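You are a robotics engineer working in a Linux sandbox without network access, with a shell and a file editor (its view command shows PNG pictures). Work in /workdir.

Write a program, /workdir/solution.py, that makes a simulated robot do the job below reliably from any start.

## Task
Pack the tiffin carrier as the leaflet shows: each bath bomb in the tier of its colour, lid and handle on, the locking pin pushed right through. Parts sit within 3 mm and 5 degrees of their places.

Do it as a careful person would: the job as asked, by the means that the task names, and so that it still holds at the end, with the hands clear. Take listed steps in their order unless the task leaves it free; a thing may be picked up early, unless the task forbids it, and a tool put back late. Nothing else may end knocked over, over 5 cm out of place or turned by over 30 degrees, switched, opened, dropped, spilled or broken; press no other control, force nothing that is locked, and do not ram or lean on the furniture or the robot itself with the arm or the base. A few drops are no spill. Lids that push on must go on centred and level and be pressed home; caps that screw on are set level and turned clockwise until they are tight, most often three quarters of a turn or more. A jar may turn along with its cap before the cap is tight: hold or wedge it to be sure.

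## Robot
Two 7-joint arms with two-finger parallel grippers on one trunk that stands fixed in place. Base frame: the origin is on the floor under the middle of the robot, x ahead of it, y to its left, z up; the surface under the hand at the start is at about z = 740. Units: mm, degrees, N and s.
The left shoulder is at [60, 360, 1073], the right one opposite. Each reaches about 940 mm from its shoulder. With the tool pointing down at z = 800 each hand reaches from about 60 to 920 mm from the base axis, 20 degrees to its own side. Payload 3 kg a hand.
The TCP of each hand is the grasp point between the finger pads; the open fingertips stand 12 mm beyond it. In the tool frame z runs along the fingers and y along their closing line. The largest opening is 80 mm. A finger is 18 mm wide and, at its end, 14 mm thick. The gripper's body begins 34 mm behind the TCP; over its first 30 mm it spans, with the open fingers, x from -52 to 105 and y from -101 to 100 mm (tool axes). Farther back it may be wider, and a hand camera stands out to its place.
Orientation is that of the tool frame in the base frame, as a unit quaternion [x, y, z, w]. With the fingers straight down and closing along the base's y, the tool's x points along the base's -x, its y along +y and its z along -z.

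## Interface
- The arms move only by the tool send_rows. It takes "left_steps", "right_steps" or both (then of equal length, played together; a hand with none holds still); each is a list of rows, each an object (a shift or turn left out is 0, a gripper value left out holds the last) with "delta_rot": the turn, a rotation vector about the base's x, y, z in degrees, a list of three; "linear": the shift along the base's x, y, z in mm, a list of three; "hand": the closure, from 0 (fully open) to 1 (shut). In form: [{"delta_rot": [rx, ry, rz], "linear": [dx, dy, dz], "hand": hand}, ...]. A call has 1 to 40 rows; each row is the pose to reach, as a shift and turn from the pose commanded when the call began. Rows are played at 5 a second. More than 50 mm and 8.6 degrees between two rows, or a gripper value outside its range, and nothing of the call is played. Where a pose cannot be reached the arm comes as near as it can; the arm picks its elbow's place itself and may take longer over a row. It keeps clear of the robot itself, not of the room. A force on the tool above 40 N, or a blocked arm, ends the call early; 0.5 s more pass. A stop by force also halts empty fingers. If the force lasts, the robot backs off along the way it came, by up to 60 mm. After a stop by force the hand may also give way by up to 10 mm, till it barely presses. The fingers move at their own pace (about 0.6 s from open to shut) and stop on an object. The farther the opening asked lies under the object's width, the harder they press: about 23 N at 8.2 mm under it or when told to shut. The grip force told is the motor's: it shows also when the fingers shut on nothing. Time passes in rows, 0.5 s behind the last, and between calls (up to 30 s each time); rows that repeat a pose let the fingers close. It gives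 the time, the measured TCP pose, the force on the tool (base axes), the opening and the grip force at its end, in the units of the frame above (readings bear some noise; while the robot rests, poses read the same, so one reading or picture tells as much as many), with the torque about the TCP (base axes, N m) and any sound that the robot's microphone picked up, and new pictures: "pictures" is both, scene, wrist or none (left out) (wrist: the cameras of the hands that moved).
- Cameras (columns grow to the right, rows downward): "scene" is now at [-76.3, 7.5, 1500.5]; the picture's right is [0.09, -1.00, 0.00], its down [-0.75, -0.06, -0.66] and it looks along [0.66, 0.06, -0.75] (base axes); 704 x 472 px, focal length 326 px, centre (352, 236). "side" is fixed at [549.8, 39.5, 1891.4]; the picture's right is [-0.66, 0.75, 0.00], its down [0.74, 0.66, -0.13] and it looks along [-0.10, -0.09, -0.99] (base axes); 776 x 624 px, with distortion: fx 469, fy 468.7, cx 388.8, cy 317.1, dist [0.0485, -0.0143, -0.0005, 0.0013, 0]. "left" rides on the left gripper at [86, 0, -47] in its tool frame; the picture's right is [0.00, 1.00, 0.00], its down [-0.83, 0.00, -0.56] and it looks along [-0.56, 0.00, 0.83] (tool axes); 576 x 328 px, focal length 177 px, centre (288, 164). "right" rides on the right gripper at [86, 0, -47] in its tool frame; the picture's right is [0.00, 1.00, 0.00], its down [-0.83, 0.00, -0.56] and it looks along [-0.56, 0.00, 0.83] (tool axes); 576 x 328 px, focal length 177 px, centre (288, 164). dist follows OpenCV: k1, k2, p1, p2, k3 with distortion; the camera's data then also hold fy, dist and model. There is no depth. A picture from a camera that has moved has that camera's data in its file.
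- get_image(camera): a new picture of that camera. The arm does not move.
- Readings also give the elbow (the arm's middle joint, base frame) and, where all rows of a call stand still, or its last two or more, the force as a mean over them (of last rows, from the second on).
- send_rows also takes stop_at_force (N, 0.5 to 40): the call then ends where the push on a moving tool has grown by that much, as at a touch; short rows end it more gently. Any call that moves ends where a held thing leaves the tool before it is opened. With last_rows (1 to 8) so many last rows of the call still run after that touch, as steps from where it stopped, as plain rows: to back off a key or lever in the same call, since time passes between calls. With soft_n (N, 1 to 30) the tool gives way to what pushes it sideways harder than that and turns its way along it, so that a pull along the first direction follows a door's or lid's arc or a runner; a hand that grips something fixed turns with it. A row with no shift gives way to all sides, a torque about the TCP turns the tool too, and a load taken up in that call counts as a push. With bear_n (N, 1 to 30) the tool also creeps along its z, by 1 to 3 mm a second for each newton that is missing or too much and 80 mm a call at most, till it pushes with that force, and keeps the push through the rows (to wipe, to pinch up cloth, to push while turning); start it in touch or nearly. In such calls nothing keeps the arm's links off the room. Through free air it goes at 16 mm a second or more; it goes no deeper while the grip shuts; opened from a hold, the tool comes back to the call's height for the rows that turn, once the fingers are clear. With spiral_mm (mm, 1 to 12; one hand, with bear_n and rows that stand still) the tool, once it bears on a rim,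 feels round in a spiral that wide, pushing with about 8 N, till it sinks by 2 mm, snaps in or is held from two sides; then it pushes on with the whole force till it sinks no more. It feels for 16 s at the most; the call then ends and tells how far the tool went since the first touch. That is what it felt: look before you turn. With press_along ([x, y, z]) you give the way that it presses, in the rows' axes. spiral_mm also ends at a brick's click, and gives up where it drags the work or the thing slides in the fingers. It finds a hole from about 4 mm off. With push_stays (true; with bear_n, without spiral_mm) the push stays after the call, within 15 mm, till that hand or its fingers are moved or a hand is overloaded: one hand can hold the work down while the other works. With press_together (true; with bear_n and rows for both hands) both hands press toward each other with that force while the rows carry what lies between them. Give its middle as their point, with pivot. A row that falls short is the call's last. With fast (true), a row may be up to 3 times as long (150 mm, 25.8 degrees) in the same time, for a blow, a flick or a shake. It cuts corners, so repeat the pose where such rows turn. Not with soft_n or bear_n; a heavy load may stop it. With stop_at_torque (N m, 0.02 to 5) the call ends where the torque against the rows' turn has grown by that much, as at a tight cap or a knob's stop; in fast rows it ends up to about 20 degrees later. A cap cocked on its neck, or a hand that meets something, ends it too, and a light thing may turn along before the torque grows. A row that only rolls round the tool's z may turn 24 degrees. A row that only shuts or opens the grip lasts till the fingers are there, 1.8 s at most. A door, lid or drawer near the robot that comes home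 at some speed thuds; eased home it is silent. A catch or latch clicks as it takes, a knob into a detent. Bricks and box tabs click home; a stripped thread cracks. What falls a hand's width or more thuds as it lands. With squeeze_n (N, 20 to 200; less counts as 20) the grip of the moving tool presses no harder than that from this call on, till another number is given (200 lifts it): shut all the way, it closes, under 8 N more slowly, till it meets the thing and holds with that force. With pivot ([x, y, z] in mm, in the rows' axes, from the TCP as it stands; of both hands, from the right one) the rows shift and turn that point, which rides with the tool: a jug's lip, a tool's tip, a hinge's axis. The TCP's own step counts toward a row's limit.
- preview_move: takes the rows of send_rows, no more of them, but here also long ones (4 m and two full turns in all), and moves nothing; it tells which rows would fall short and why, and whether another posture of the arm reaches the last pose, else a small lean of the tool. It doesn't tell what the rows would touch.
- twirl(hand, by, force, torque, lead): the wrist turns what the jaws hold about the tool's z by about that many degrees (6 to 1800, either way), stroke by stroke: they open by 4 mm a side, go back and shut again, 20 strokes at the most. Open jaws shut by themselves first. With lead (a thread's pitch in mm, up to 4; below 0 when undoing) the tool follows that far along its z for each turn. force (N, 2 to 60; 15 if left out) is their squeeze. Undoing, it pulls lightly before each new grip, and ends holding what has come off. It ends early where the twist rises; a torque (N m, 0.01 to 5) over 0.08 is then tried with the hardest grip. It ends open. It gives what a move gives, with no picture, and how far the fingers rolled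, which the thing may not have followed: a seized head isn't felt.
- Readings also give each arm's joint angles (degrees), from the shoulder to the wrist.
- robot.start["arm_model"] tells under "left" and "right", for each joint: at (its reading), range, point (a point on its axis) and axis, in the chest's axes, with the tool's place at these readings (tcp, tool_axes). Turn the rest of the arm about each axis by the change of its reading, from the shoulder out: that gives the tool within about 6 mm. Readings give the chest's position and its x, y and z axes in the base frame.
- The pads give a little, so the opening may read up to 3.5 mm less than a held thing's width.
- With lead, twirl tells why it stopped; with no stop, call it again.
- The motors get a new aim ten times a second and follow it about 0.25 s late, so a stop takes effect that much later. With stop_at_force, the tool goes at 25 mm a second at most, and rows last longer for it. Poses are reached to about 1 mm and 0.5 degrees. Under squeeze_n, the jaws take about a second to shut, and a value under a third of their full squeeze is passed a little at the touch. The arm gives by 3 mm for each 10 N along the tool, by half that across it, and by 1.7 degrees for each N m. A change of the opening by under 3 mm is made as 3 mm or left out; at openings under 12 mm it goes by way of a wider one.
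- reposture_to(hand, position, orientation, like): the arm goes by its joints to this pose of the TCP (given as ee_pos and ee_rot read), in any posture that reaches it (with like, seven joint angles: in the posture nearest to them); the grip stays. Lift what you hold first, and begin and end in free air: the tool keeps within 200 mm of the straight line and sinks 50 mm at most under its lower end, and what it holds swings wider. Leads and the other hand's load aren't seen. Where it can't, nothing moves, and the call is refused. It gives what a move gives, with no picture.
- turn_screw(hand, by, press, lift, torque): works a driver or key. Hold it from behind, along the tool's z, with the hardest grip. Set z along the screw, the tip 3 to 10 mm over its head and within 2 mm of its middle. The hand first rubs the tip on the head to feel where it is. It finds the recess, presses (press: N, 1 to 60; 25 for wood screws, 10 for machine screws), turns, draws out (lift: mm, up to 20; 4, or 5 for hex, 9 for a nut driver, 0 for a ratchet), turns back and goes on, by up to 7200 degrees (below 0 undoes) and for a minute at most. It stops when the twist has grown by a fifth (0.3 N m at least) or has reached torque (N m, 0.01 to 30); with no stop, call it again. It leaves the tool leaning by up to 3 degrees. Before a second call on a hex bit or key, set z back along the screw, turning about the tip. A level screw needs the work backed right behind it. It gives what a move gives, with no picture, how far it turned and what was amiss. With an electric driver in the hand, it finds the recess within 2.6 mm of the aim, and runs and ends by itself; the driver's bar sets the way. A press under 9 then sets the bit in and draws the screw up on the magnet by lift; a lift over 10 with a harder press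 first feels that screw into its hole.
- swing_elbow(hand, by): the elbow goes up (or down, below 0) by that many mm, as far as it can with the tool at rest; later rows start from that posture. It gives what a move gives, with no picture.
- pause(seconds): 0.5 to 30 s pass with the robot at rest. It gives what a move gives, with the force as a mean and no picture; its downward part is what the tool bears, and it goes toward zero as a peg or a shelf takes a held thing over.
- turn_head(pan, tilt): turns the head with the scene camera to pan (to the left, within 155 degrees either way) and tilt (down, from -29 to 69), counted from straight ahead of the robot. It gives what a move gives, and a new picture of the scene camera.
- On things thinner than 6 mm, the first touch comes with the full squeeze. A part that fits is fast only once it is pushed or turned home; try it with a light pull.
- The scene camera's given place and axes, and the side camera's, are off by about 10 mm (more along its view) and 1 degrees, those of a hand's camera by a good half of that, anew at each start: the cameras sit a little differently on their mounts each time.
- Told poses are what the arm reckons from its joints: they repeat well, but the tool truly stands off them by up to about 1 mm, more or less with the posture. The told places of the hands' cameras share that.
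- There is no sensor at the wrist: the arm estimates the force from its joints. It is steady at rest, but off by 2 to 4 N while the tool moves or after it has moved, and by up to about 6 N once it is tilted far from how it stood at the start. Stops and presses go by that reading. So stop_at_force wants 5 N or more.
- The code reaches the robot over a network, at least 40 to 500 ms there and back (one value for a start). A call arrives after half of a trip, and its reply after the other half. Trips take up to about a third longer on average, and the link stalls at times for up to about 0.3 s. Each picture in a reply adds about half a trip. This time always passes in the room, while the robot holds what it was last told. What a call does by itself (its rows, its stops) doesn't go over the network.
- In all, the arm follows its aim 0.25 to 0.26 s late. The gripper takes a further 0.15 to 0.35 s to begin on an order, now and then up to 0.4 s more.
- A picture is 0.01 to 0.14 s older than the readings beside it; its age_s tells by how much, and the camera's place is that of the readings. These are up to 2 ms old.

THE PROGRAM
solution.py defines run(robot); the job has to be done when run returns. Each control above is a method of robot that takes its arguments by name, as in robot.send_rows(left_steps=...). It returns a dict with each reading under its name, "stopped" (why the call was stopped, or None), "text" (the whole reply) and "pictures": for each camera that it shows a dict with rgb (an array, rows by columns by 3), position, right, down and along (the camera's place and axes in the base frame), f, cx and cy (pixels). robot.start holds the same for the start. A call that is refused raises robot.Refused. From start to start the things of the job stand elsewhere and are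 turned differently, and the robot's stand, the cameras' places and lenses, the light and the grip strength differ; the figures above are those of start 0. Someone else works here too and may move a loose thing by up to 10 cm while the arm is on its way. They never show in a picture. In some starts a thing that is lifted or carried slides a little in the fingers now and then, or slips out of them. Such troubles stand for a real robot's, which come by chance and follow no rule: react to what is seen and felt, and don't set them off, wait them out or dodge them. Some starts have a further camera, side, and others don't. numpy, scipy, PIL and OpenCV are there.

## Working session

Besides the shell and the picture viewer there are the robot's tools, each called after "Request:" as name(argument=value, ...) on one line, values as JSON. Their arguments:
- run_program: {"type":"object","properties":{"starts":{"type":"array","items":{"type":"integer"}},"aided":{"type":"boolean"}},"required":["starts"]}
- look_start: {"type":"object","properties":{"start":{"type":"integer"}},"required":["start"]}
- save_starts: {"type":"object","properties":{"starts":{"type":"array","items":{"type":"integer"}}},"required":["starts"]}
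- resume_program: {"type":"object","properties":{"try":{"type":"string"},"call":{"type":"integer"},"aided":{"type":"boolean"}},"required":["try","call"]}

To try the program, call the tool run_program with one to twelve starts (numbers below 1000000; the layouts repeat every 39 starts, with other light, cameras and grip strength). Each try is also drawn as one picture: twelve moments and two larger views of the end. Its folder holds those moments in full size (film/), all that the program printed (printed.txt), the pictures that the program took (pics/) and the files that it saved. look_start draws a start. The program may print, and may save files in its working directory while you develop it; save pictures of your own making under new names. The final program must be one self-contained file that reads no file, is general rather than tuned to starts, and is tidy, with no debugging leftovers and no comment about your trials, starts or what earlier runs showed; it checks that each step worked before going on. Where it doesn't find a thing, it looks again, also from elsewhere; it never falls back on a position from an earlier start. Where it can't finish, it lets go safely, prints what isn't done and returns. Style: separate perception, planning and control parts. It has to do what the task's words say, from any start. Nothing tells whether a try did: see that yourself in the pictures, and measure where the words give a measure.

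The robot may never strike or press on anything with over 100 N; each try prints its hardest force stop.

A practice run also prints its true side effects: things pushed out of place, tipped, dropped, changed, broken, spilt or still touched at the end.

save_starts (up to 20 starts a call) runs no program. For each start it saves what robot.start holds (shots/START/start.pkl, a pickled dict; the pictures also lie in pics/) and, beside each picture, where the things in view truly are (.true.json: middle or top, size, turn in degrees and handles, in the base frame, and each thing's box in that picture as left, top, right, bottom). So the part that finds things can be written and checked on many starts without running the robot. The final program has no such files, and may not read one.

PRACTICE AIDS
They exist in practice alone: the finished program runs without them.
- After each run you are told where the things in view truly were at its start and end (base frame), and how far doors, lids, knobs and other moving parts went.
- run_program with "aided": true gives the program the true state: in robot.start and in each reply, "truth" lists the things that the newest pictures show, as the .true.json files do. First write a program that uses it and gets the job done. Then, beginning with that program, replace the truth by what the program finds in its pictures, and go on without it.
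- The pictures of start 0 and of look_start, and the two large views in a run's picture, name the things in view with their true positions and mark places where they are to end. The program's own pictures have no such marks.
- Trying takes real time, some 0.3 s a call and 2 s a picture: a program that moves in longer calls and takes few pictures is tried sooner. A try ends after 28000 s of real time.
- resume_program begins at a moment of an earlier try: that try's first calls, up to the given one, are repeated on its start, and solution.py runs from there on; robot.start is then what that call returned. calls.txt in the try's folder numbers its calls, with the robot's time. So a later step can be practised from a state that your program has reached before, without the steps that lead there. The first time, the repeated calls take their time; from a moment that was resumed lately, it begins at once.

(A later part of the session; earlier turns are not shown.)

```bash
cd /workdir; cat src/a_*.py src/b_*.py
```

```text
"""Packs a tiffin carrier with two arms and their hand cameras.

Sections: geometry, models of the parts, perception, planning, control, and the job itself.
Units are mm, degrees and N. A pose is a 4 x 4 matrix.
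"""
import itertools
from collections import namedtuple
from functools import cached_property, lru_cache

import cv2
import numpy as np
from numpy.linalg import inv, norm
from scipy.ndimage import median_filter
from scipy.spatial import ConvexHull, KDTree
from scipy.spatial.transform import Rotation

# ======================================================================================
# Geometry
# ======================================================================================

X, Y, Z = np.eye(3)


def unit(v):
    v = np.asarray(v, float)
    return v / np.maximum(norm(v, axis=-1, keepdims=True), 1e-12)


def pose(position=(0, 0, 0), rotation=np.eye(3)):
    result = np.eye(4)
    result[:3, :3], result[:3, 3] = rotation, position
    return result


def shift(x=0.0, y=0.0, z=0.0):
    return pose((x, y, z))


def spin(axis, degrees=1.0):
    return pose(rotation=Rotation.from_rotvec(np.asarray(axis, float) * degrees, degrees=True).as_matrix())


def carry(frame, points):
    return np.asarray(points, float) @ frame[:3, :3].T + frame[:3, 3]


def difference(target, source):
    """The shift and the rotation vector that lead from one pose to another, as six numbers."""
    turn = Rotation.from_matrix(target[:3, :3] @ source[:3, :3].T).as_rotvec(degrees=True)
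    return np.r_[target[:3, 3] - source[:3, 3], turn]


def moved(source, step):
    return pose(source[:3, 3] + step[:3], spin(step[3:])[:3, :3] @ source[:3, :3])


def bearing(direction):
    return np.degrees(np.arctan2(direction[1], direction[0]))


def angle_between(a, b):
    return np.degrees(np.arccos(np.clip(unit(a) @ unit(b), -1, 1)))


def wrap(degrees, period=360.0):
    return (degrees + period / 2) % period - period / 2


def box(xs, ys, zs):
    return np.array(list(itertools.product(xs, ys, zs)), float)


def rod(start, end, radius, end_radius=None):
    """The corners of a cylinder or a cone's frustum."""
    start, end = np.array(start, float), np.array(end, float)
    along = unit(end - start)
    across = unit(np.cross(along, Y if abs(along[1]) < 0.9 else X))
    sides = 48 if radius > 15 else 20
    angles = np.arange(sides)[:, None] * 2 * np.pi / sides
    ring = (np.cos(angles) * across + np.sin(angles) * np.cross(along, across)) * (1 + 3.3 / sides ** 2)
    return np.vstack([start + ring * radius, end + ring * (radius if end_radius is None else end_radius)])


class Solid:
    """A convex body of one material, from which a convex hollow may be taken away."""

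    def __init__(self, material, corners, hollow=None):
        self.material = material
        self.hull = ConvexHull(corners)
        self.corners = self.hull.points
        self.planes = np.unique(self.hull.equations.round(5), axis=0)
        self.hollow = None if hollow is None else Solid(material, hollow)
        self.centre = (self.corners.min(0) + self.corners.max(0)) / 2
        self.radius = norm(self.corners - self.centre, axis=1).max()

    def at(self, frame):
        return Solid(self.material, carry(frame, self.corners), self.hollow and carry(frame, self.hollow.corners))

    @cached_property
    def edges(self):
        """The edges in short pieces: each piece's two ends and the normals of its two faces."""
        hull, found = self.hull, []
        for face, neighbours in enumerate(hull.neighbors):
            for k, other in enumerate(neighbours):
                first, second = hull.equations[face, :3], hull.equations[other, :3]
                if other > face and first @ second < 0.9999:
                    start, end = self.corners[np.delete(hull.simplices[face], k)]
                    stops = np.linspace(start, end, int(norm(end - start) / 15) + 2)
                    found += [[a, b, first, second] for a, b in zip(stops, stops[1:])]
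        return np.array(found).transpose(1, 0, 2)

    @cached_property
    def skin(self):
        """Points spread over the convex surface, and the normals there."""
        spacing = 3.0 if self.radius < 120 else 8.0
        points, normals = [], []
        for triangle, plane in zip(self.corners[self.hull.simplices], self.hull.equations):
            n = int(norm(triangle - np.roll(triangle, 1, 0), axis=1).max() / spacing) + 1
            i, j = np.triu_indices(n + 1)
            points.append(np.column_stack([i, j - i, n - j]) @ triangle / n)
            normals.append(np.tile(plane[:3], (len(i), 1)))
        points, normals = np.vstack(points), np.vstack(normals)
        _, first = np.unique(np.round(points / spacing), axis=0, return_index=True)
        return points[first], normals[first]

    @cached_property
    def surface(self):
        """Points spread over the real surface, the hollow's included."""
        points = np.vstack([self.skin[0], self.corners] + ([self.hollow.skin[0]] if self.hollow else []))
        return points[self.distance(points) < 0.05]

    def distance(self, points):
        """Signed distance to the surface; off the corners it is somewhat too small."""
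        outer = (points @ self.planes[:, :3].T + self.planes[:, 3]).max(-1)
        return outer if self.hollow is None else np.maximum(outer, -self.hollow.distance(points))

    def span(self, eye, rays):
        slope = rays @ self.planes[:, :3].T
        reach = -(self.planes[:, :3] @ eye + self.planes[:, 3]) / np.where(slope == 0, 1e-12, slope)
        return np.where(slope < 0, reach, -np.inf).max(1), np.where(slope < 0, np.inf, reach).min(1)

    def first_hit(self, eye, rays):
        """How far each unit ray from the eye runs before it meets the solid."""
        result = np.full(len(rays), np.inf)
        to_centre = self.centre - eye
        near = np.flatnonzero(to_centre @ to_centre - (rays @ to_centre) ** 2 < self.radius ** 2)
        if len(near):
            enter, leave = self.span(eye, rays[near])
            if self.hollow:
                hollow_enter, hollow_leave = self.hollow.span(eye, rays[near])
                enter = np.where((hollow_enter <= enter) & (enter < hollow_leave), hollow_leave, enter)
            result[near] = np.where((enter < leave) & (enter > 0), enter, np.inf)
        return result

    def outline(self, eye, focal):
        """Points on the contour as the eye sees it, about three pixels apart, with tangents and outward normals."""
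        start, end, first, second = self.edges
        sight = eye - start
        seen = ((sight * first).sum(1) > 0) != ((sight * second).sum(1) > 0)
        start, along, outward, sight = start[seen], (end - start)[seen], unit(first + second)[seen], sight[seen]
        pixels = norm(np.cross(along, unit(sight)), axis=1) * focal / norm(sight + along / -2, axis=1)
        counts = np.diff(np.round(np.cumsum(np.r_[0, np.minimum(pixels / 3, 60)]))).astype(int)
        edge = np.repeat(np.arange(len(counts)), counts)
        fraction = (np.arange(len(edge)) - (np.cumsum(counts) - counts)[edge] + 0.5) / counts[edge]
        return start[edge] + along[edge] * fraction[:, None], unit(along[edge]), outward[edge]



# ======================================================================================
# Models of the parts and of the hands
# ======================================================================================

TABLE = 740.0
COLOURS = ("green", "yellow", "pink", "blue")  # the leaflet's order, from the bottom up
HANDS = ("left", "right")
DOWN = spin(Y, 180)  # the tool, pointing straight down
FINGER_REACH = 12.0  # of the fingertips beyond the TCP
CAMERA = shift(86, 0, -47) @ spin(Y, -34)  # on the tool; it looks along its z

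# Heights above each part's own underside.
TIER_FLOOR, TIER_RIM, TIER_FOOT, LUG_BOTTOM = 7.0, 38.0, 4.0, 22.5
FRAME_RIM, HANDLE_SEAT, UPRIGHT_HOLE, UPRIGHT_TOP = 9.8, 164.5, 176.2, 187.7
GRIP_AXIS, BOMB_TOP, REST_BOARD = 67.3, 22.0, 8.0
# The handle's half length, and the pin, whose origin is where its head meets its shaft.
SOCKET_FACE, SHAFT, TIP_RADIUS = 53.0, 119.3, 1.1

ROUND, TWOFOLD = [spin(Z, yaw) for yaw in range(0, 360, 20)], [spin(Z, 0), spin(Z, 180)]

Grasp = namedtuple("Grasp", "tool width opening release cost")
Grasp.__doc__ = "The tool's pose on a part, the part's width there, the opening before, the widening after, a handicap."


class Thing:
    """A rigid thing. Its pose is told in its parent: the base frame (None), a hand (its name) or another thing."""

    def __init__(self, name, solids, stances=(np.eye(4),), perches=(), twins=(np.eye(4),), grasps=()):
        self.name, self.solids, self.grasps = name, solids, grasps
        self.stances, self.perches = stances, perches  # its poses over a point of the table: on it, and on the rest
        self.twins = twins  # turns that leave it looking the same
        self.pose = self.parent = None
        self.gripped = None  # its pose in the hand when it was taken, or after it last slid

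    def __repr__(self):
        return self.name

    @property
    def lineage(self):
        """The thing itself, what it rests on or hangs in, and so on outward."""
        return [self] + (self.parent.lineage if isinstance(self.parent, Thing) else [self.parent])

    @property
    def known(self):
        return all(thing.pose is not None for thing in self.lineage[:-1])

    @property
    def holder(self):
        return self.lineage[-1]

    def parent_pose(self, tools):
        if isinstance(self.parent, Thing):
            return self.parent.placed(tools)
        return np.eye(4) if self.parent is None else tools[self.parent]

    def placed(self, tools):
        """Its pose in the base frame, with the hands at the given poses."""
        return self.parent_pose(tools) @ self.pose

    def put(self, placed, parent, tools):
        self.parent = parent
        self.pose = inv(self.parent_pose(tools)) @ placed

    @cached_property
    def corners(self):
        return np.vstack([solid.corners for solid in self.solids])

    @cached_property
    def cloud(self):
        return np.vstack([solid.surface for solid in self.solids])


def mirrored(material, corners, axes="x"):
    """The solid and its mirror images across the named axes."""
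    signs = [(1, -1) if axis in axes else (1,) for axis in "xyz"]
    return [Solid(material, corners * sign) for sign in itertools.product(*signs)]


def disc(bottom, top, radius, top_radius=None):
    return rod(Z * bottom, Z * top, radius, top_radius)


def from_above(point, yaw=0, tilt=0):
    """The tool at a point, turned about the vertical, and tilted about its closing line toward its camera."""
    return pose(point) @ spin(Z, yaw) @ spin(Y, -tilt) @ DOWN


def make_bomb(colour):
    # Only its top is gripped, for the fingers have little room inside the tier.
    grasps = [Grasp(from_above(Z * (BOMB_TOP - 9.5), yaw, tilt) @ shift(z=-FINGER_REACH), 47.5, 62, 3.1, abs(tilt))
              for yaw in range(0, 360, 20) for tilt in (0, -20, 20)]
    return Thing(f"{colour} bath bomb", [Solid(colour, disc(0, 20.5, 24.6, 23.3))], twins=ROUND, grasps=grasps)


def make_tier(colour):
    cup = Solid(colour, disc(TIER_FOOT, TIER_RIM, 44), hollow=disc(TIER_FLOOR, 60, 40.8))
    lug = np.vstack([box((42.6, 54), (7.8, 11.1), (LUG_BOTTOM + 4, 34)), box((42.6, 54), (10.7, 11.1), (LUG_BOTTOM,))])
    # The wall is pinched between the lugs, with the fingertips above the bath bomb.
    grasps = [Grasp(spin(Z, side + aside) @ from_above((0, 42.2, TIER_RIM - 6.7 + FINGER_REACH), yaw), 3.5, 16, 9, abs(aside))
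              for side in (0, 180) for aside in (0, -25, 25, -50, 50) for yaw in (0, 180)]
    solids = [cup, Solid(colour, disc(0, TIER_FOOT, 39.5)), *mirrored("brass", lug, "xy")]
    return Thing(f"{colour} tier", solids, twins=TWOFOLD, grasps=grasps)


def make_frame():
    base = Solid("brass", disc(0, FRAME_RIM, 44), hollow=disc(4, 20, 40.8))
    upright = np.vstack([box((45.8, 49.2), (-6.6, 6.6), (0, 182)), box((46, 49), (-3.8, 3.8), (UPRIGHT_TOP,))])
    return Thing("frame", [base, *mirrored("brass", upright)], twins=TWOFOLD)


def make_lid():
    dome = Solid("white", np.vstack([disc(TIER_FOOT, 6.7, 44), disc(6.7, 14, 30, 12)]))
    solids = [dome, Solid("white", disc(0, TIER_FOOT, 39.5)), Solid("brass", disc(14, 28, 10))]
    grasps = [Grasp(from_above(Z * (29.5 + abs(tilt) / 10), yaw, tilt), 19, 36, 10, abs(tilt) / 4)
              for yaw in range(0, 360, 20) for tilt in (0, -20, 20)]
    return Thing("lid", solids, twins=ROUND, grasps=grasps)


def make_handle():
    solids = [Solid("grip", rod((-27.5, 0, GRIP_AXIS), (27.5, 0, GRIP_AXIS), 7.7))]
    solids += mirrored("brass", box((42, SOCKET_FACE), (-10.4, 10.4), (0, 27.1)))
    bend = [(32 + 15.5 * np.cos(a), 0, GRIP_AXIS - 15.5 * (1 - np.sin(a))) for a in np.radians([0, 30, 60, 90])]
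    bow = [(47.5, 0, 27.1), *bend, (26.5, 0, GRIP_AXIS)]
    for start, end in zip(bow, bow[1:]):
        solids += mirrored("brass", rod(start, end, 2.8))
    grasps = [Grasp(from_above(Z * (GRIP_AXIS + 2), yaw, tilt), 14.5, 36, 12, abs(tilt) / 20)
              for yaw in (0, 180) for tilt in (0, -15, 15, -30, 30)]
    # A handle that lies on its side is taken slantwise by a socket, so that the same grip can set it upright.
    grasps += [Grasp(from_above((end * 47.5, side * 7, 19), 90 * facing, -side * facing * tilt), 10.5, 24, 8, 4)
               for end, side, facing in itertools.product((1, -1), repeat=3) for tilt in (30, 40, 50, 60, 70, 90)]
    stances = [np.eye(4), shift(z=10.4) @ spin(X, 92.5)]
    return Thing("handle", solids, stances, [shift(z=REST_BOARD)], TWOFOLD, grasps)


def make_pin():
    solids = [Solid("red", rod(X * -19.5, X * 0, 6.9)), Solid("steel", rod(X * 0, X * (SHAFT - 5), 2.3)),
              Solid("steel", rod(X * (SHAFT - 5), X * SHAFT, 2.3, TIP_RADIUS))]
    # The hand leans back from the tip, clear of the handle, with its camera over the shaft and its fingers
    # behind the head's face.
    grasps = []
    for lift, tilt, extra in itertools.product((3, 9.8), (0, 20, 30, 35, 40, 45, 50), (0, 4, 9)):
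        back = extra + 1 + FINGER_REACH * np.sin(np.radians(tilt)) + 9 * np.cos(np.radians(tilt))
        if back < 21:
            handicap = lift / 4 + abs(40 - tilt) / 10 + extra
            grasps.append(Grasp(from_above((-back, 0, lift), 180, -tilt), 13.5, 26, 10, handicap))
    # Where its head is boxed in, it is first shifted by its shaft.
    grasps += [Grasp(from_above((x, 0, 7.3 + x * 0.04), yaw), 4.3, 16, 9, 3 + x / 25) for x in (20, 45, 70) for yaw in (0, 180)]
    rolls = [spin(X, roll) for roll in (0, -15, 15, -30, 30, -45, 45)]
    return Thing("locking pin", solids, [shift(z=6.6) @ spin(Y, 2.2)], [shift(z=22.1)], rolls, grasps)


def make_rest():
    blocks = [box((x - 4, x + 4), (-33, -13), (REST_BOARD, 24)) for x in (-30, 45)]
    board = box((-65, 65), (-37.5, 37.5), (0, REST_BOARD))
    return Thing("handle rest", [Solid("wood", corners) for corners in (board, *blocks)])


def make_leaflet():
    sheet = np.vstack([box((-210, 210), (0, 4), (0,)), box((-210, 210), (152, 156), (266,))])
    return Thing("leaflet", [Solid("paper", sheet)])


@lru_cache(None)
def fingers(opening):
    tip = box((-9, 9), (0, 13.2), (-7, FINGER_REACH))
    root = np.vstack([box((-9, 9), (0, 14), (-7,)), box((-10.5, 10.5), (0, 26.5), (-36, -20))])
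    return [solid for corners in (tip, root) for solid in mirrored("hand", corners + Y * opening / 2, "y")]


PALM = [Solid("hand", corners) for corners in (
    np.vstack([box((-18, 18), (-103, 103), (-34,)), box((-31, 31), (-103, 103), (-100, -92))]),  # body
    box((-52, -20), (-16, 16), (-85, -45)),  # connector
    np.vstack([box((74, 93), (-14, 14), (-48,)), box((74, 108), (-14, 14), (-83, -66))]),  # camera
    np.vstack([box((25,), (-10, 10), (-108, -85)), box((85,), (-10, 10), (-85, -62))]),  # its stalk
    np.vstack([disc(-160, -100, 45), box((-30, 30), (-97, 60), (-150, -112))]),  # flange
    disc(-295, -160, 46))]  # wrist


def hand_solids(opening):
    return fingers(round(opening)) + PALM
```

```bash
cd /workdir; cat src/c_perception.py src/c_scene.py
```

```text
# ======================================================================================
# Perception
# ======================================================================================

# Each material's hues, as (log red/green, log green/blue) less the table's own.
PALETTE = {
    "table": [(0.0, 0.0)],
    "green": [(-0.91, 0.13), (-0.68, 0.0)],
    "blue": [(-0.72, -0.66), (-0.55, -0.53)],
    "pink": [(0.5, -0.55), (0.25, -0.46)],
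    "brass": [(-0.1, 0.46), (0.15, 0.5), (-0.05, 0.8)],
    "red": [(0.75, -0.45), (1.0, -0.4)],
    "grip": [(0.2, -0.12), (0.35, -0.1)],
    "white": [(-0.26, -0.23)],
    "wood": [(-0.03, 0.17)],
}
LOOKS_LIKE = {"yellow": "brass", "steel": "white", "paper": "white"}
CONFUSED_WITH = {"pink": ("red",), "brass": ("wood",)}


def sample(image, pixels, border=0.0):
    """The image's values at pixel positions of any shape, interpolated."""
    flat = pixels.reshape(-1, 2).astype(np.float32)
    width = 1024
    grid = np.zeros((-(-len(flat) // width) * width, 2), np.float32)
    grid[:len(flat)] = flat
    values = cv2.remap(image, grid.reshape(-1, width, 2), None, cv2.INTER_LINEAR, borderValue=(border,) * 3)
    return values.reshape((-1,) + image.shape[2:])[:len(flat)].reshape(pixels.shape[:-1] + image.shape[2:])


class Eye:
    """What is known of one hand's camera: how it really sits on its mount, and how it shows the table's colour."""

    def __init__(self):
        self.correction = np.eye(4)
        self.table_hues = []


class View:
    """One picture of a hand's camera, with the state of both hands at that moment."""

    def __init__(self, picture, eye, hand, tools, openings):
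        axes = np.column_stack([picture["right"], picture["down"], picture["along"]])
        self.told = pose(picture["position"], Rotation.from_matrix(axes).as_matrix())
        self.focal, self.middle = picture["f"], np.array([picture["cx"], picture["cy"]]) - 0.5
        self.rgb = np.asarray(picture["rgb"], np.float32)
        self.eye, self.hand, self.tools, self.openings = eye, hand, tools, openings
        self.maps = {}
        logs = np.log(cv2.GaussianBlur(self.rgb, (0, 0), 0.7) + 4)
        self.hue = logs[..., :2] - logs[..., 1:]
        if len(eye.table_hues) < 6:
            brown = self.hue[(np.abs(self.hue - (0.36, 0.32)) < 0.22).all(-1)]
            if len(brown) > 0.15 * self.hue[..., 0].size:
                eye.table_hues.append(np.median(brown, 0))

    @property
    def camera(self):
        return self.told @ self.eye.correction

    def place(self, thing):
        return thing.placed(self.tools)

    def project(self, points):
        return self.pixels(carry(inv(self.camera), points))

    def pixels(self, local):
        pixels = local[..., :2] / np.maximum(local[..., 2:], 1.0) * self.focal + self.middle
        return np.where(local[..., 2:] > 10, pixels, -1e3)

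    def rays(self, pixels):
        flat = np.column_stack([(pixels - self.middle) / self.focal, np.ones(len(pixels))])
        return unit(flat @ self.camera[:3, :3].T)

    @cached_property
    def open_sight(self):
        """1 where the picture isn't covered by the camera's own hand."""
        mask = np.ones(self.rgb.shape[:2], np.float32)
        for solid in fingers(round(self.openings[self.hand])):
            outline = cv2.convexHull(self.project(carry(self.tools[self.hand], solid.corners)).astype(np.int32))
            cv2.fillConvexPoly(mask, outline, 0.0)
        mask[-16:] = 0
        return cv2.erode(mask, np.ones((5, 5)), borderValue=0)

    @cached_property
    def palette_gaps(self):
        hue = self.hue - np.median(self.eye.table_hues or [(0.3, 0.32)], 0).astype(np.float32)
        red, blue = cv2.split(hue)
        return {name: np.minimum.reduce([cv2.magnitude(red - a, blue - b) for a, b in hues])
                for name, hues in PALETTE.items()}

    def material(self, name):
        """How much each pixel looks like the material, from 0 to 1."""
        name = LOOKS_LIKE.get(name, name)
        if name not in self.maps:
            ignored = {name, *CONFUSED_WITH.get(name, ())}
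            rival = np.minimum.reduce([gap for other, gap in self.palette_gaps.items() if other not in ignored])
            self.maps[name] = np.clip(0.5 + (rival - self.palette_gaps[name]) / 0.2, 0, 1) * self.open_sight
        return self.maps[name]

    def trace(self, pixels, things):
        """The range and the material of what the models put at each pixel."""
        rays, eye = self.rays(pixels), self.camera[:3, 3]
        ranges, materials = np.full(len(rays), np.inf), np.full(len(rays), "", "U8")
        bodies = [(thing.solids, self.place(thing)) for thing in things]
        bodies += [(hand_solids(self.openings[hand]), tool) for hand, tool in self.tools.items() if hand != self.hand]
        for solids, frame in bodies:
            local_eye, local_rays = carry(inv(frame), eye), rays @ frame[:3, :3]
            for solid in solids:
                hits = solid.first_hit(local_eye, local_rays)
                materials[hits < ranges] = LOOKS_LIKE.get(solid.material, solid.material)
                ranges = np.minimum(ranges, hits)
        return ranges, materials


class Contour:
    """The stretches of a thing's outline that one view should show against some other material."""

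    def __init__(self, view, thing, things):
        self.view, self.thing = view, thing
        frame, camera = view.place(thing), view.camera
        pieces = [solid.outline(carry(inv(frame), camera[:3, 3]), view.focal) for solid in thing.solids]
        local, tangents, outward = (np.vstack(part) for part in zip(*pieces))
        materials = np.repeat([LOOKS_LIKE.get(s.material, s.material) for s in thing.solids], [len(p[0]) for p in pieces])
        points = carry(frame, local)
        pixels = view.project(points)
        along = unit(view.project(carry(frame, local + 0.1 * tangents)) - pixels)
        normals = along[:, ::-1] * (1, -1)
        normals *= np.sign(((view.project(carry(frame, local + 0.1 * outward)) - pixels) * normals).sum(1))[:, None]
        keep = np.flatnonzero(sample(view.open_sight, pixels) > 0.99) if len(pixels) else []
        if len(keep):
            own_range = norm(points[keep] - camera[:3, 3], axis=1)
            probes = np.vstack([pixels[keep] + reach * normals[keep] for reach in (-0.4, 1.0, 2.5)])
            ranges, seen = (v.reshape(3, -1) for v in view.trace(probes, things))
            in_front = ranges < own_range - 4
            visible = (seen[0] == materials[keep]) & ~(in_front[0] & in_front[1])
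            keep = keep[visible & (seen[1:] != materials[keep]).all(0) & ~in_front[1:].any(0)]
        self.local, self.normals, self.materials = local[keep], normals[keep], materials[keep]

    def __len__(self):
        return len(self.local)

    def contrast(self, pixels, reach):
        """How much more the inner side of each outline point looks like its material than the outer side."""
        result = np.zeros(pixels.shape[:-1], np.float32)
        for name in np.unique(self.materials):
            mine, image = self.materials == name, self.view.material(name)
            at, step = pixels[..., mine, :], self.normals[mine] * reach
            result[..., mine] = sample(image, at - step) - sample(image, at + step)
        return result

    def measure(self, reach):
        """Looks across the outline for the picture's edge. Gives its offset in pixels, and a weight."""
        pixels = self.view.project(carry(self.view.place(self.thing), self.local))
        steps = np.arange(-reach - 1.5, reach + 1.6, 0.5)
        line = pixels[:, None] + steps[:, None] * self.normals[:, None]
        sideways = self.normals[:, None, ::-1] * (1, -1)
        colours = sum(sample(self.view.rgb, line + k * sideways) for k in (-1, 0, 1)) / 3
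        slopes = (colours[:, 4:] + colours[:, 3:-1] - colours[:, 1:-3] - colours[:, :-4]) / 2
        slopes /= colours.mean(1, keepdims=True) + 12
        shade = slopes.mean(-1)
        strength = np.sqrt(((slopes - shade[..., None]) ** 2).sum(-1) + (0.5 * shade) ** 2)
        likeness = self.contrast(line[:, 2:-2].transpose(1, 0, 2), 1.5).T
        left, peak, right = strength[:, :-2], strength[:, 1:-1], strength[:, 2:]
        weights = (peak >= left) * (peak > right) * np.clip(peak / 0.08, 0, 1) * np.clip(likeness[:, 1:-1] * 2, 0, 1)
        best = (weights * np.sqrt(peak) / (1 + (steps[3:-3] / reach) ** 2)).argmax(1)
        left, peak, right, weights = (v[np.arange(len(best)), best] for v in (left, peak, right, weights))
        fine = np.clip(0.25 * (right - left) / np.maximum(2 * peak - left - right, 1e-6), -0.25, 0.25)
        return steps[3:-3][best] + fine, weights

    def gradients(self):
        """The outline points in the base frame, and the pixels that each moves outward per mm along the base's axes."""
        camera = self.view.camera
        points = carry(self.view.place(self.thing), self.local)
        local = carry(inv(camera), points)
        depth_part = -(self.normals * local[:, :2]).sum(1) / local[:, 2]
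        return points, (np.column_stack([self.normals, depth_part]) * self.view.focal / local[:, 2:]) @ camera[:3, :3].T


def levers(points, gradients, frame, origin):
    """Pixels per mm and per degree of a motion about the origin, in the axes of the frame."""
    turning = np.radians(np.cross(points - origin, gradients))
    return np.hstack([gradients @ frame[:3, :3], turning @ frame[:3, :3]])


# How far a fit may move a thing, in mm and degrees along and about its parent's axes.
STANDING = np.array([4, 4, 0.05, 0.02, 0.02, 4])
LOOSE = np.array([3, 3, 3, 3, 3, 3])
GRIPPED = np.array([1.2, 1.5, 2.5, 2, 3, 1.5])
SEEN = 0.45  # the share of a thing's outline that has to lie on edges of the picture


class Scene:
    """All things of the job, and the means to find them and to measure their poses in pictures."""

    def __init__(self):
        self.frame, self.lid, self.handle, self.pin = make_frame(), make_lid(), make_handle(), make_pin()
        self.rest, self.leaflet = make_rest(), make_leaflet()
        self.tiers, self.bombs = [make_tier(c) for c in COLOURS], [make_bomb(c) for c in COLOURS]
        self.parts = [*self.tiers, *self.bombs, self.lid, self.frame, self.handle, self.pin]
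        self.things = [*self.parts, self.rest, self.leaflet]

    def known(self):
        return [thing for thing in self.things if thing.known]

    def members(self, thing):
        """The thing and all that it carries."""
        return [member for member in self.known() if thing in member.lineage]

    def held(self):
        return next((part for part in self.parts if part.parent in HANDS), None)

    def slack(self, thing, views):
        """Height and lean are left to a fit only where they are open, and on the table only with several pictures."""
        if thing.parent in HANDS:
            return GRIPPED
        return LOOSE if thing.parent is self.frame or (thing.perches and len(views) > 2) else STANDING

    def fit(self, views, things, reaches=(4, 2.5, 1.5), calibrate=False):
        """Moves the things till their outlines lie on the pictures' edges; with calibrate the cameras' mounts, too.

        Every picture but the last is allowed a small error of its arm's pose."""
        eyes = list({view.eye for view in views}) if calibrate else []
        slots = {item: 6 * k + np.arange(6) for k, item in enumerate([*things, *eyes, *views])}
        spreads = [self.slack(thing, views) for thing in things] + [np.repeat((6.0, 0.7), 3)] * len(eyes)
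        for view in views:
            doubt = 1 if calibrate else 0.001 if view is views[-1] else 1 if view.hand == views[-1].hand else 3
            spreads.append(np.repeat((0.35, 0.05), 3) * doubt)
        stiffness, total = np.concatenate(spreads) ** -2.0, np.zeros(6 * len(slots))
        for thing in things:
            if thing.parent in HANDS:
                total[slots[thing]] = difference(thing.pose @ inv(thing.gripped), np.eye(4))
        members = [member for member in self.known() if any(thing in member.lineage for thing in things)]
        for reach in reaches:
            contours = [Contour(view, member, self.known()) for view in views for member in members]
            terms = [self.linearised(contour, reach, slots) for contour in contours if len(contour) >= 5]
            step = np.zeros_like(total)
            for tolerance in (reach, reach / 2, reach / 3, reach / 4):
                matrix, pull = np.diag(stiffness), -stiffness * total
                for columns, slopes, offsets, weights in terms:
                    weights = weights / (1 + ((offsets - slopes @ step[columns]) / tolerance) ** 2) / 0.8 ** 2
                    # An outline that is half a pixel too wide or too narrow all round says little about the range.
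                    weighted = (slopes - weights @ slopes / (weights.sum() + 0.5 ** -2)) * weights[:, None]
                    matrix[np.ix_(columns, columns)] += weighted.T @ slopes
                    pull[columns] += weighted.T @ offsets
                step = np.linalg.solve(matrix, pull)
            for thing in things:
                pivot = np.eye(4) if thing.parent in HANDS else thing.pose
                thing.pose = moved(pivot, step[slots[thing]]) @ inv(pivot) @ thing.pose
                if self.slack(thing, views) is STANDING and not thing.perches:
                    height = TABLE if thing.parent is None else TIER_FLOOR
                    thing.pose = shift(*thing.pose[:2, 3], height) @ spin(Z, bearing(thing.pose[:, 0]))
            for eye in eyes:
                eye.correction = moved(eye.correction, step[slots[eye]])
            total += step
            for view in views:
                total[slots[view]] = 0

    @staticmethod
    def linearised(contour, reach, slots):
        """A contour's offsets from the picture's edges, and how they change with the unknowns that bear on them."""
        view = contour.view
        points, gradients = contour.gradients()
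        blocks = {}
        for thing in filter(slots.__contains__, contour.thing.lineage):
            parent = thing.parent_pose(view.tools)
            blocks[thing] = levers(points, gradients, parent, (parent if thing.parent in HANDS else view.place(thing))[:3, 3])
        if view.eye in slots:
            blocks[view.eye] = -levers(points, gradients, view.told, view.camera[:3, 3])
        if contour.thing.holder != view.hand:
            blocks[view] = -levers(points, gradients, np.eye(4), view.camera[:3, 3])
        return np.concatenate([slots[item] for item in blocks]), np.hstack(list(blocks.values())), *contour.measure(reach)

    def support(self, views, thing, tolerance=1.5):
        """The share of the visible outline of a thing and its load that lies on edges, and that outline's length."""
        hits = length = 0
        for view, member in itertools.product(views, self.members(thing)):
            contour = Contour(view, member, self.known())
            if len(contour):
                offsets, weights = contour.measure(max(2, tolerance))
                hits, length = hits + ((np.abs(offsets) < tolerance) & (weights > 0.25)).sum(), length + len(contour)
        return hits / (length + 5), length

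    def likeness(self, thing):
        """The thing with its load as one body, whose topmost member comes first."""
        members = self.members(thing)
        if len(members) <= 1:
            return thing
        tools = dict.fromkeys(HANDS, np.eye(4))
        frames = {member: inv(thing.placed(tools)) @ member.placed(tools) for member in members}
        members.sort(key=lambda member: -carry(frames[member], member.solids[0].centre)[2])
        solids = [solid.at(frames[member]) for member in members if member not in self.bombs for solid in member.solids]
        return Thing(thing.name, solids, twins=thing.twins)

    def adopt(self, views, thing, matches):
        """Fits the thing from the likeliest of some (score, pose). Leaves it at the best, and gives its support."""
        matches, best = sorted(matches, key=lambda match: -match[0])[:3], (0.0, 0.0, None)
        for score, thing.pose in matches:
            if score > 0.6 * matches[0][0]:
                self.fit(views, [thing], (6, 4, 2.5))
                if thing in self.tiers and thing.parent is None:
                    thing.pose = thing.pose @ spin(Z, lug_bearing(views, thing))
                    self.fit(views, [thing], (2,))
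                share = self.support(views, thing, 2)[0]
                best = max(best, (share * score, share, thing.pose), key=lambda match: match[0])
        thing.pose = best[2]
        return best[1]

    def find(self, views, thing, around=None, radius=150, least=SEEN):
        """Seeks a thing on the table, everywhere or near a point. Where it isn't found, the old belief stays."""
        before, body = (thing.parent, thing.pose), self.likeness(thing)
        thing.parent = None
        matches = [climb(views, body, start, scatter_on_table) for start in sightings(views, body, around, radius)]
        if self.adopt(views, thing, matches) >= least:
            return True
        thing.parent, thing.pose = before
        return False

    def track(self, views, thing, drag=0):
        """Measures a thing that should be close to where it is believed, or else dragged a part of the given way.

        Gives False if the pictures don't bear it out. A fit from farther off has to be clearly the better one."""
        before, best = thing.pose, (-1, 0, 0, None)
        trials = [(before, (2.5, 1.5), 1.1), (before, (6, 4, 2.5, 1.5), 1)]
        if norm(drag) > 5:
            trials += [(pose(drag * part) @ before, (4, 2.5, 1.5), 1) for part in (0.25, 0.5, 0.75, 1)]
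        for thing.pose, reaches, favour in trials:
            self.fit(views, [thing], reaches)
            share, length = self.support(views, thing)
            best = max(best, (favour * share * (length + 5), share, length, thing.pose), key=lambda trial: trial[0])
            if len(trials) == 2 and share > 0.8:
                break
        _, share, length, fitted = best
        thing.pose = fitted if share >= SEEN and length >= 20 else before
        return share >= SEEN or length < 20

    def find_in_tier(self, view, bomb):
        """Finds a bath bomb in its tier of the same colour. Its top shows as an embossed disc, brighter than the rest."""
        cell, others = 0.5, [thing for thing in self.known() if thing is not bomb]
        grid = np.mgrid[-50:50:cell, -50:50:cell].transpose(1, 2, 0)
        points = carry(view.place(bomb.parent), np.dstack([grid, np.full(grid.shape[:2], TIER_FLOOR + BOMB_TOP - 1)]))
        pixels, ranges = view.project(points), norm(points - view.camera[:3, 3], axis=-1)[::4, ::4]
        clear = view.trace(pixels[::4, ::4].reshape(-1, 2), others)[0].reshape(ranges.shape) > ranges
        clear = cv2.erode(np.kron(clear, np.ones((4, 4))) * sample(view.open_sight, pixels), np.ones((9, 9)))
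        brightness = np.log(sample(view.rgb, pixels).max(-1) + 10)
        relief = np.abs(brightness - cv2.GaussianBlur(brightness, (0, 0), 3))

        def mean(values, inner, outer):
            radii = norm(np.mgrid[-60:61, -60:61], axis=0) * cell
            ring = ((radii >= inner) & (radii < outer)).astype(float)
            return cv2.filter2D(values * clear, -1, ring) / (cv2.filter2D(clear, -1, ring) + 1e-6)

        score = (mean(brightness, 21, 23.5) - mean(brightness, 23.5, 26)) * (norm(grid, axis=-1) < 18)
        best = np.unravel_index(score.argmax(), score.shape)
        bomb.pose = shift(*grid[best], TIER_FLOOR)
        return score[best], mean(relief, 0, 18)[best]

    def level_pin(self, view):
        """Turns the held pin about the fingers' closing line till its tip lies where its shaft ends in the picture."""
        pin, tool = self.pin, view.tools[self.pin.parent]
        poses = [spin(Y, pitch) @ pin.pose for pitch in np.arange(-15, 15, 0.15)]
        tips = view.project(np.array([carry(tool @ held, (SHAFT, 0, TIP_RADIUS)) for held in poses]))
        outward = np.argsort(norm(tips - view.project(view.place(pin)[:3, 3]), axis=1))
        outward = outward[sample(view.open_sight, tips[outward]) > 0.99]
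        logs = np.log(sample(view.rgb, tips[outward]) + 10)
        edges = np.r_[0, 0, norm(logs[4:] - logs[:-4], axis=1), 0, 0]
        steel_end = np.cumsum(sample(view.material("steel"), tips[outward]) - 0.5).argmax()
        peaks = [k for k in range(max(steel_end - 5, 1), min(steel_end + 30, len(edges) - 1))
                 if edges[k] > max(0.15, edges[k - 1]) and edges[k] >= edges[k + 1]]
        if peaks:
            pin.pose = pin.gripped = poses[outward[peaks[0]]]
        return bool(peaks)

    def find_in_hand(self, views, part):
        """Seeks a part that may have slid or turned between the fingers."""
        before, body = part.pose, self.likeness(part)
        body.parent = part.parent
        score, part.gripped = climb(views, body, before, scatter_in_grip)
        found = self.adopt(views, part, [(score, part.gripped)]) >= SEEN
        part.pose = part.gripped = part.pose if found else before
        return found


@lru_cache(32)
def probes(thing):
    """For each material of a thing, points just inside and well outside its edges, with weights of either sign."""
    groups, rng = {}, np.random.default_rng(0)
    for solid in thing.solids:
        start, end, first, second = solid.edges
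        pick = rng.choice(len(start), 200, p=norm(end - start, axis=1) / norm(end - start, axis=1).sum())
        middle, outward = (start + end)[pick] / 2, unit(first + second)[pick]
        depth = np.clip(0.25 * solid.radius, 5, 25)
        inner = middle - outward * min(0.4 * thickness(solid), depth)
        outer = middle + outward * depth
        free = np.min([part.distance(outer) for part in thing.solids if part.material == solid.material], 0) > depth / 2
        count = int(np.clip(solid.radius * 1.2, 8, 70))
        groups.setdefault(solid.material, []).append(np.stack([inner[free][:count], outer[free][:count]], 1))
    pairs = {material: np.vstack(group) for material, group in groups.items()}
    shares = unit([len(pair) ** 0.25 for pair in pairs.values()]) ** 2
    return [(material, pair.reshape(-1, 3), np.tile((1, -1), len(pair)) * share / len(pair))
            for (material, pair), share in zip(pairs.items(), shares)]


def thickness(solid):
    return np.ptp(solid.corners @ solid.planes[:, :3].T, axis=0).min()


def resemblance(views, thing, poses):
    """For each pose, how much more the thing's inside than its surroundings look like its materials."""
    total = np.zeros(len(poses))
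    for view in views:
        frames = (inv(view.camera) @ thing.parent_pose(view.tools) @ poses).astype(np.float32)
        for material, points, weights in probes(thing):
            local = points.astype(np.float32) @ frames[:, :3, :3].transpose(0, 2, 1) + frames[:, None, :3, 3]
            total += sample(view.material(material), view.pixels(local)) @ weights
    return total


def sightings(views, thing, around, radius):
    """Yields a pose for each spot of the table over which the pictures show the thing's main material."""
    mark, cell = thing.solids[0], 5.0
    grid = np.mgrid[150:1150:cell, -650:750:cell].transpose(1, 2, 0)
    for stance in (*thing.stances, *thing.perches):
        centre = carry(stance, mark.centre)
        points = np.dstack([grid, np.full(grid.shape[:2], TABLE + centre[2])])
        pixels = [view.project(points) for view in views]
        votes = sum(sample(view.material(mark.material), at) for view, at in zip(views, pixels))
        votes /= sum(sample(view.open_sight, at) for view, at in zip(views, pixels)) + 0.5
        size = 0.5 * mark.radius / cell
        votes = cv2.GaussianBlur(votes, (0, 0), size) - cv2.GaussianBlur(votes, (0, 0), 2 * size)
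        if around is not None:
            votes[norm(grid - around[:2], axis=-1) > radius] = 0
        peaks = (votes == cv2.dilate(votes, np.ones((7, 7)))) & (votes > max(0.3 * votes.max(), 0.01))
        for spot in grid[peaks][np.argsort(-votes[peaks])[:4]]:
            yield shift(*(spot - centre[:2]), TABLE) @ stance


def scatter_on_table(thing, poses, scale, rng):
    """The poses, shifted and turned at random about the thing's main solid."""
    mark, count = thing.solids[0], len(poses)
    yaws = np.where(rng.random(count) < scale, rng.uniform(0, 360, count), rng.normal(0, 10 * scale, count))
    centres = poses[:, :3] @ (*mark.centre, 1)
    centres[:, :2] += rng.normal(0, scale * (4 + 0.15 * mark.radius), (count, 2))
    poses[:, :3, :3] = Rotation.from_rotvec(np.outer(yaws, Z), degrees=True).as_matrix() @ poses[:, :3, :3]
    poses[:, :3, 3] = centres - poses[:, :3, :3] @ mark.centre
    return poses


def scatter_in_grip(thing, poses, scale, rng):
    """The poses, slid and turned at random in the plane of the finger pads."""
    steps = rng.normal(0, scale, (len(poses), 6)) * (5, 0.5, 5, 2, 12, 2)
    poses[:, :3] = Rotation.from_rotvec(steps[:, 3:], degrees=True).as_matrix() @ poses[:, :3]
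    poses[:, :3, 3] += steps[:, :3]
    return poses


def climb(views, thing, start, scatter):
    """A random search from a pose toward more resemblance. Gives the best score and its pose."""
    rng, poses = np.random.default_rng(0), start[None]
    for scale in (1, 0.7, 0.5, 0.3, 0.15):
        parents = poses[rng.integers(len(poses), size=100 if thing.twins is ROUND else 240)]
        trials = np.vstack([poses, scatter(thing, parents, scale, rng)])
        scores = resemblance(views, thing, trials)
        poses = trials[np.argsort(-scores)[:8]]
    return scores.max(), poses[0]


def lug_bearing(views, tier):
    """How far the tier's lugs stand turned from where they are believed. They show as pairs of specks around it."""
    angles, body, total = np.radians(np.arange(0, 360, 2)), Solid("", disc(0, TIER_RIM + 1, 45.5)), np.zeros(180)
    rings = np.array([np.column_stack([radius * np.cos(angles), radius * np.sin(angles), np.full(180, height)])
                      for radius in (48, 50, 52) for height in (28, 32)])
    for view in views:
        frame = view.place(tier)
        eye, pixels = carry(inv(frame), view.camera[:3, 3]), view.project(carry(frame, rings))
        clear = np.isinf(body.first_hit(eye, unit(rings.reshape(-1, 3) - eye))).reshape(-1, 180)
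        clear &= sample(view.open_sight, pixels) > 0.99
        logs = np.log(sample(view.rgb, pixels) + 8)
        specks = np.minimum(norm(logs - median_filter(logs, (1, 21, 1), mode="wrap"), axis=-1), 0.5) * clear
        total += (specks - clear * specks.sum() / max(clear.sum(), 1)).mean(0) * min(1, 200 / norm(eye)) ** 2
    total = total[:90] + total[90:]
    return wrap(2.0 * (sum(np.roll(total, step) for step in (-6, -5, 5, 6)) - total).argmax(), 180)
```

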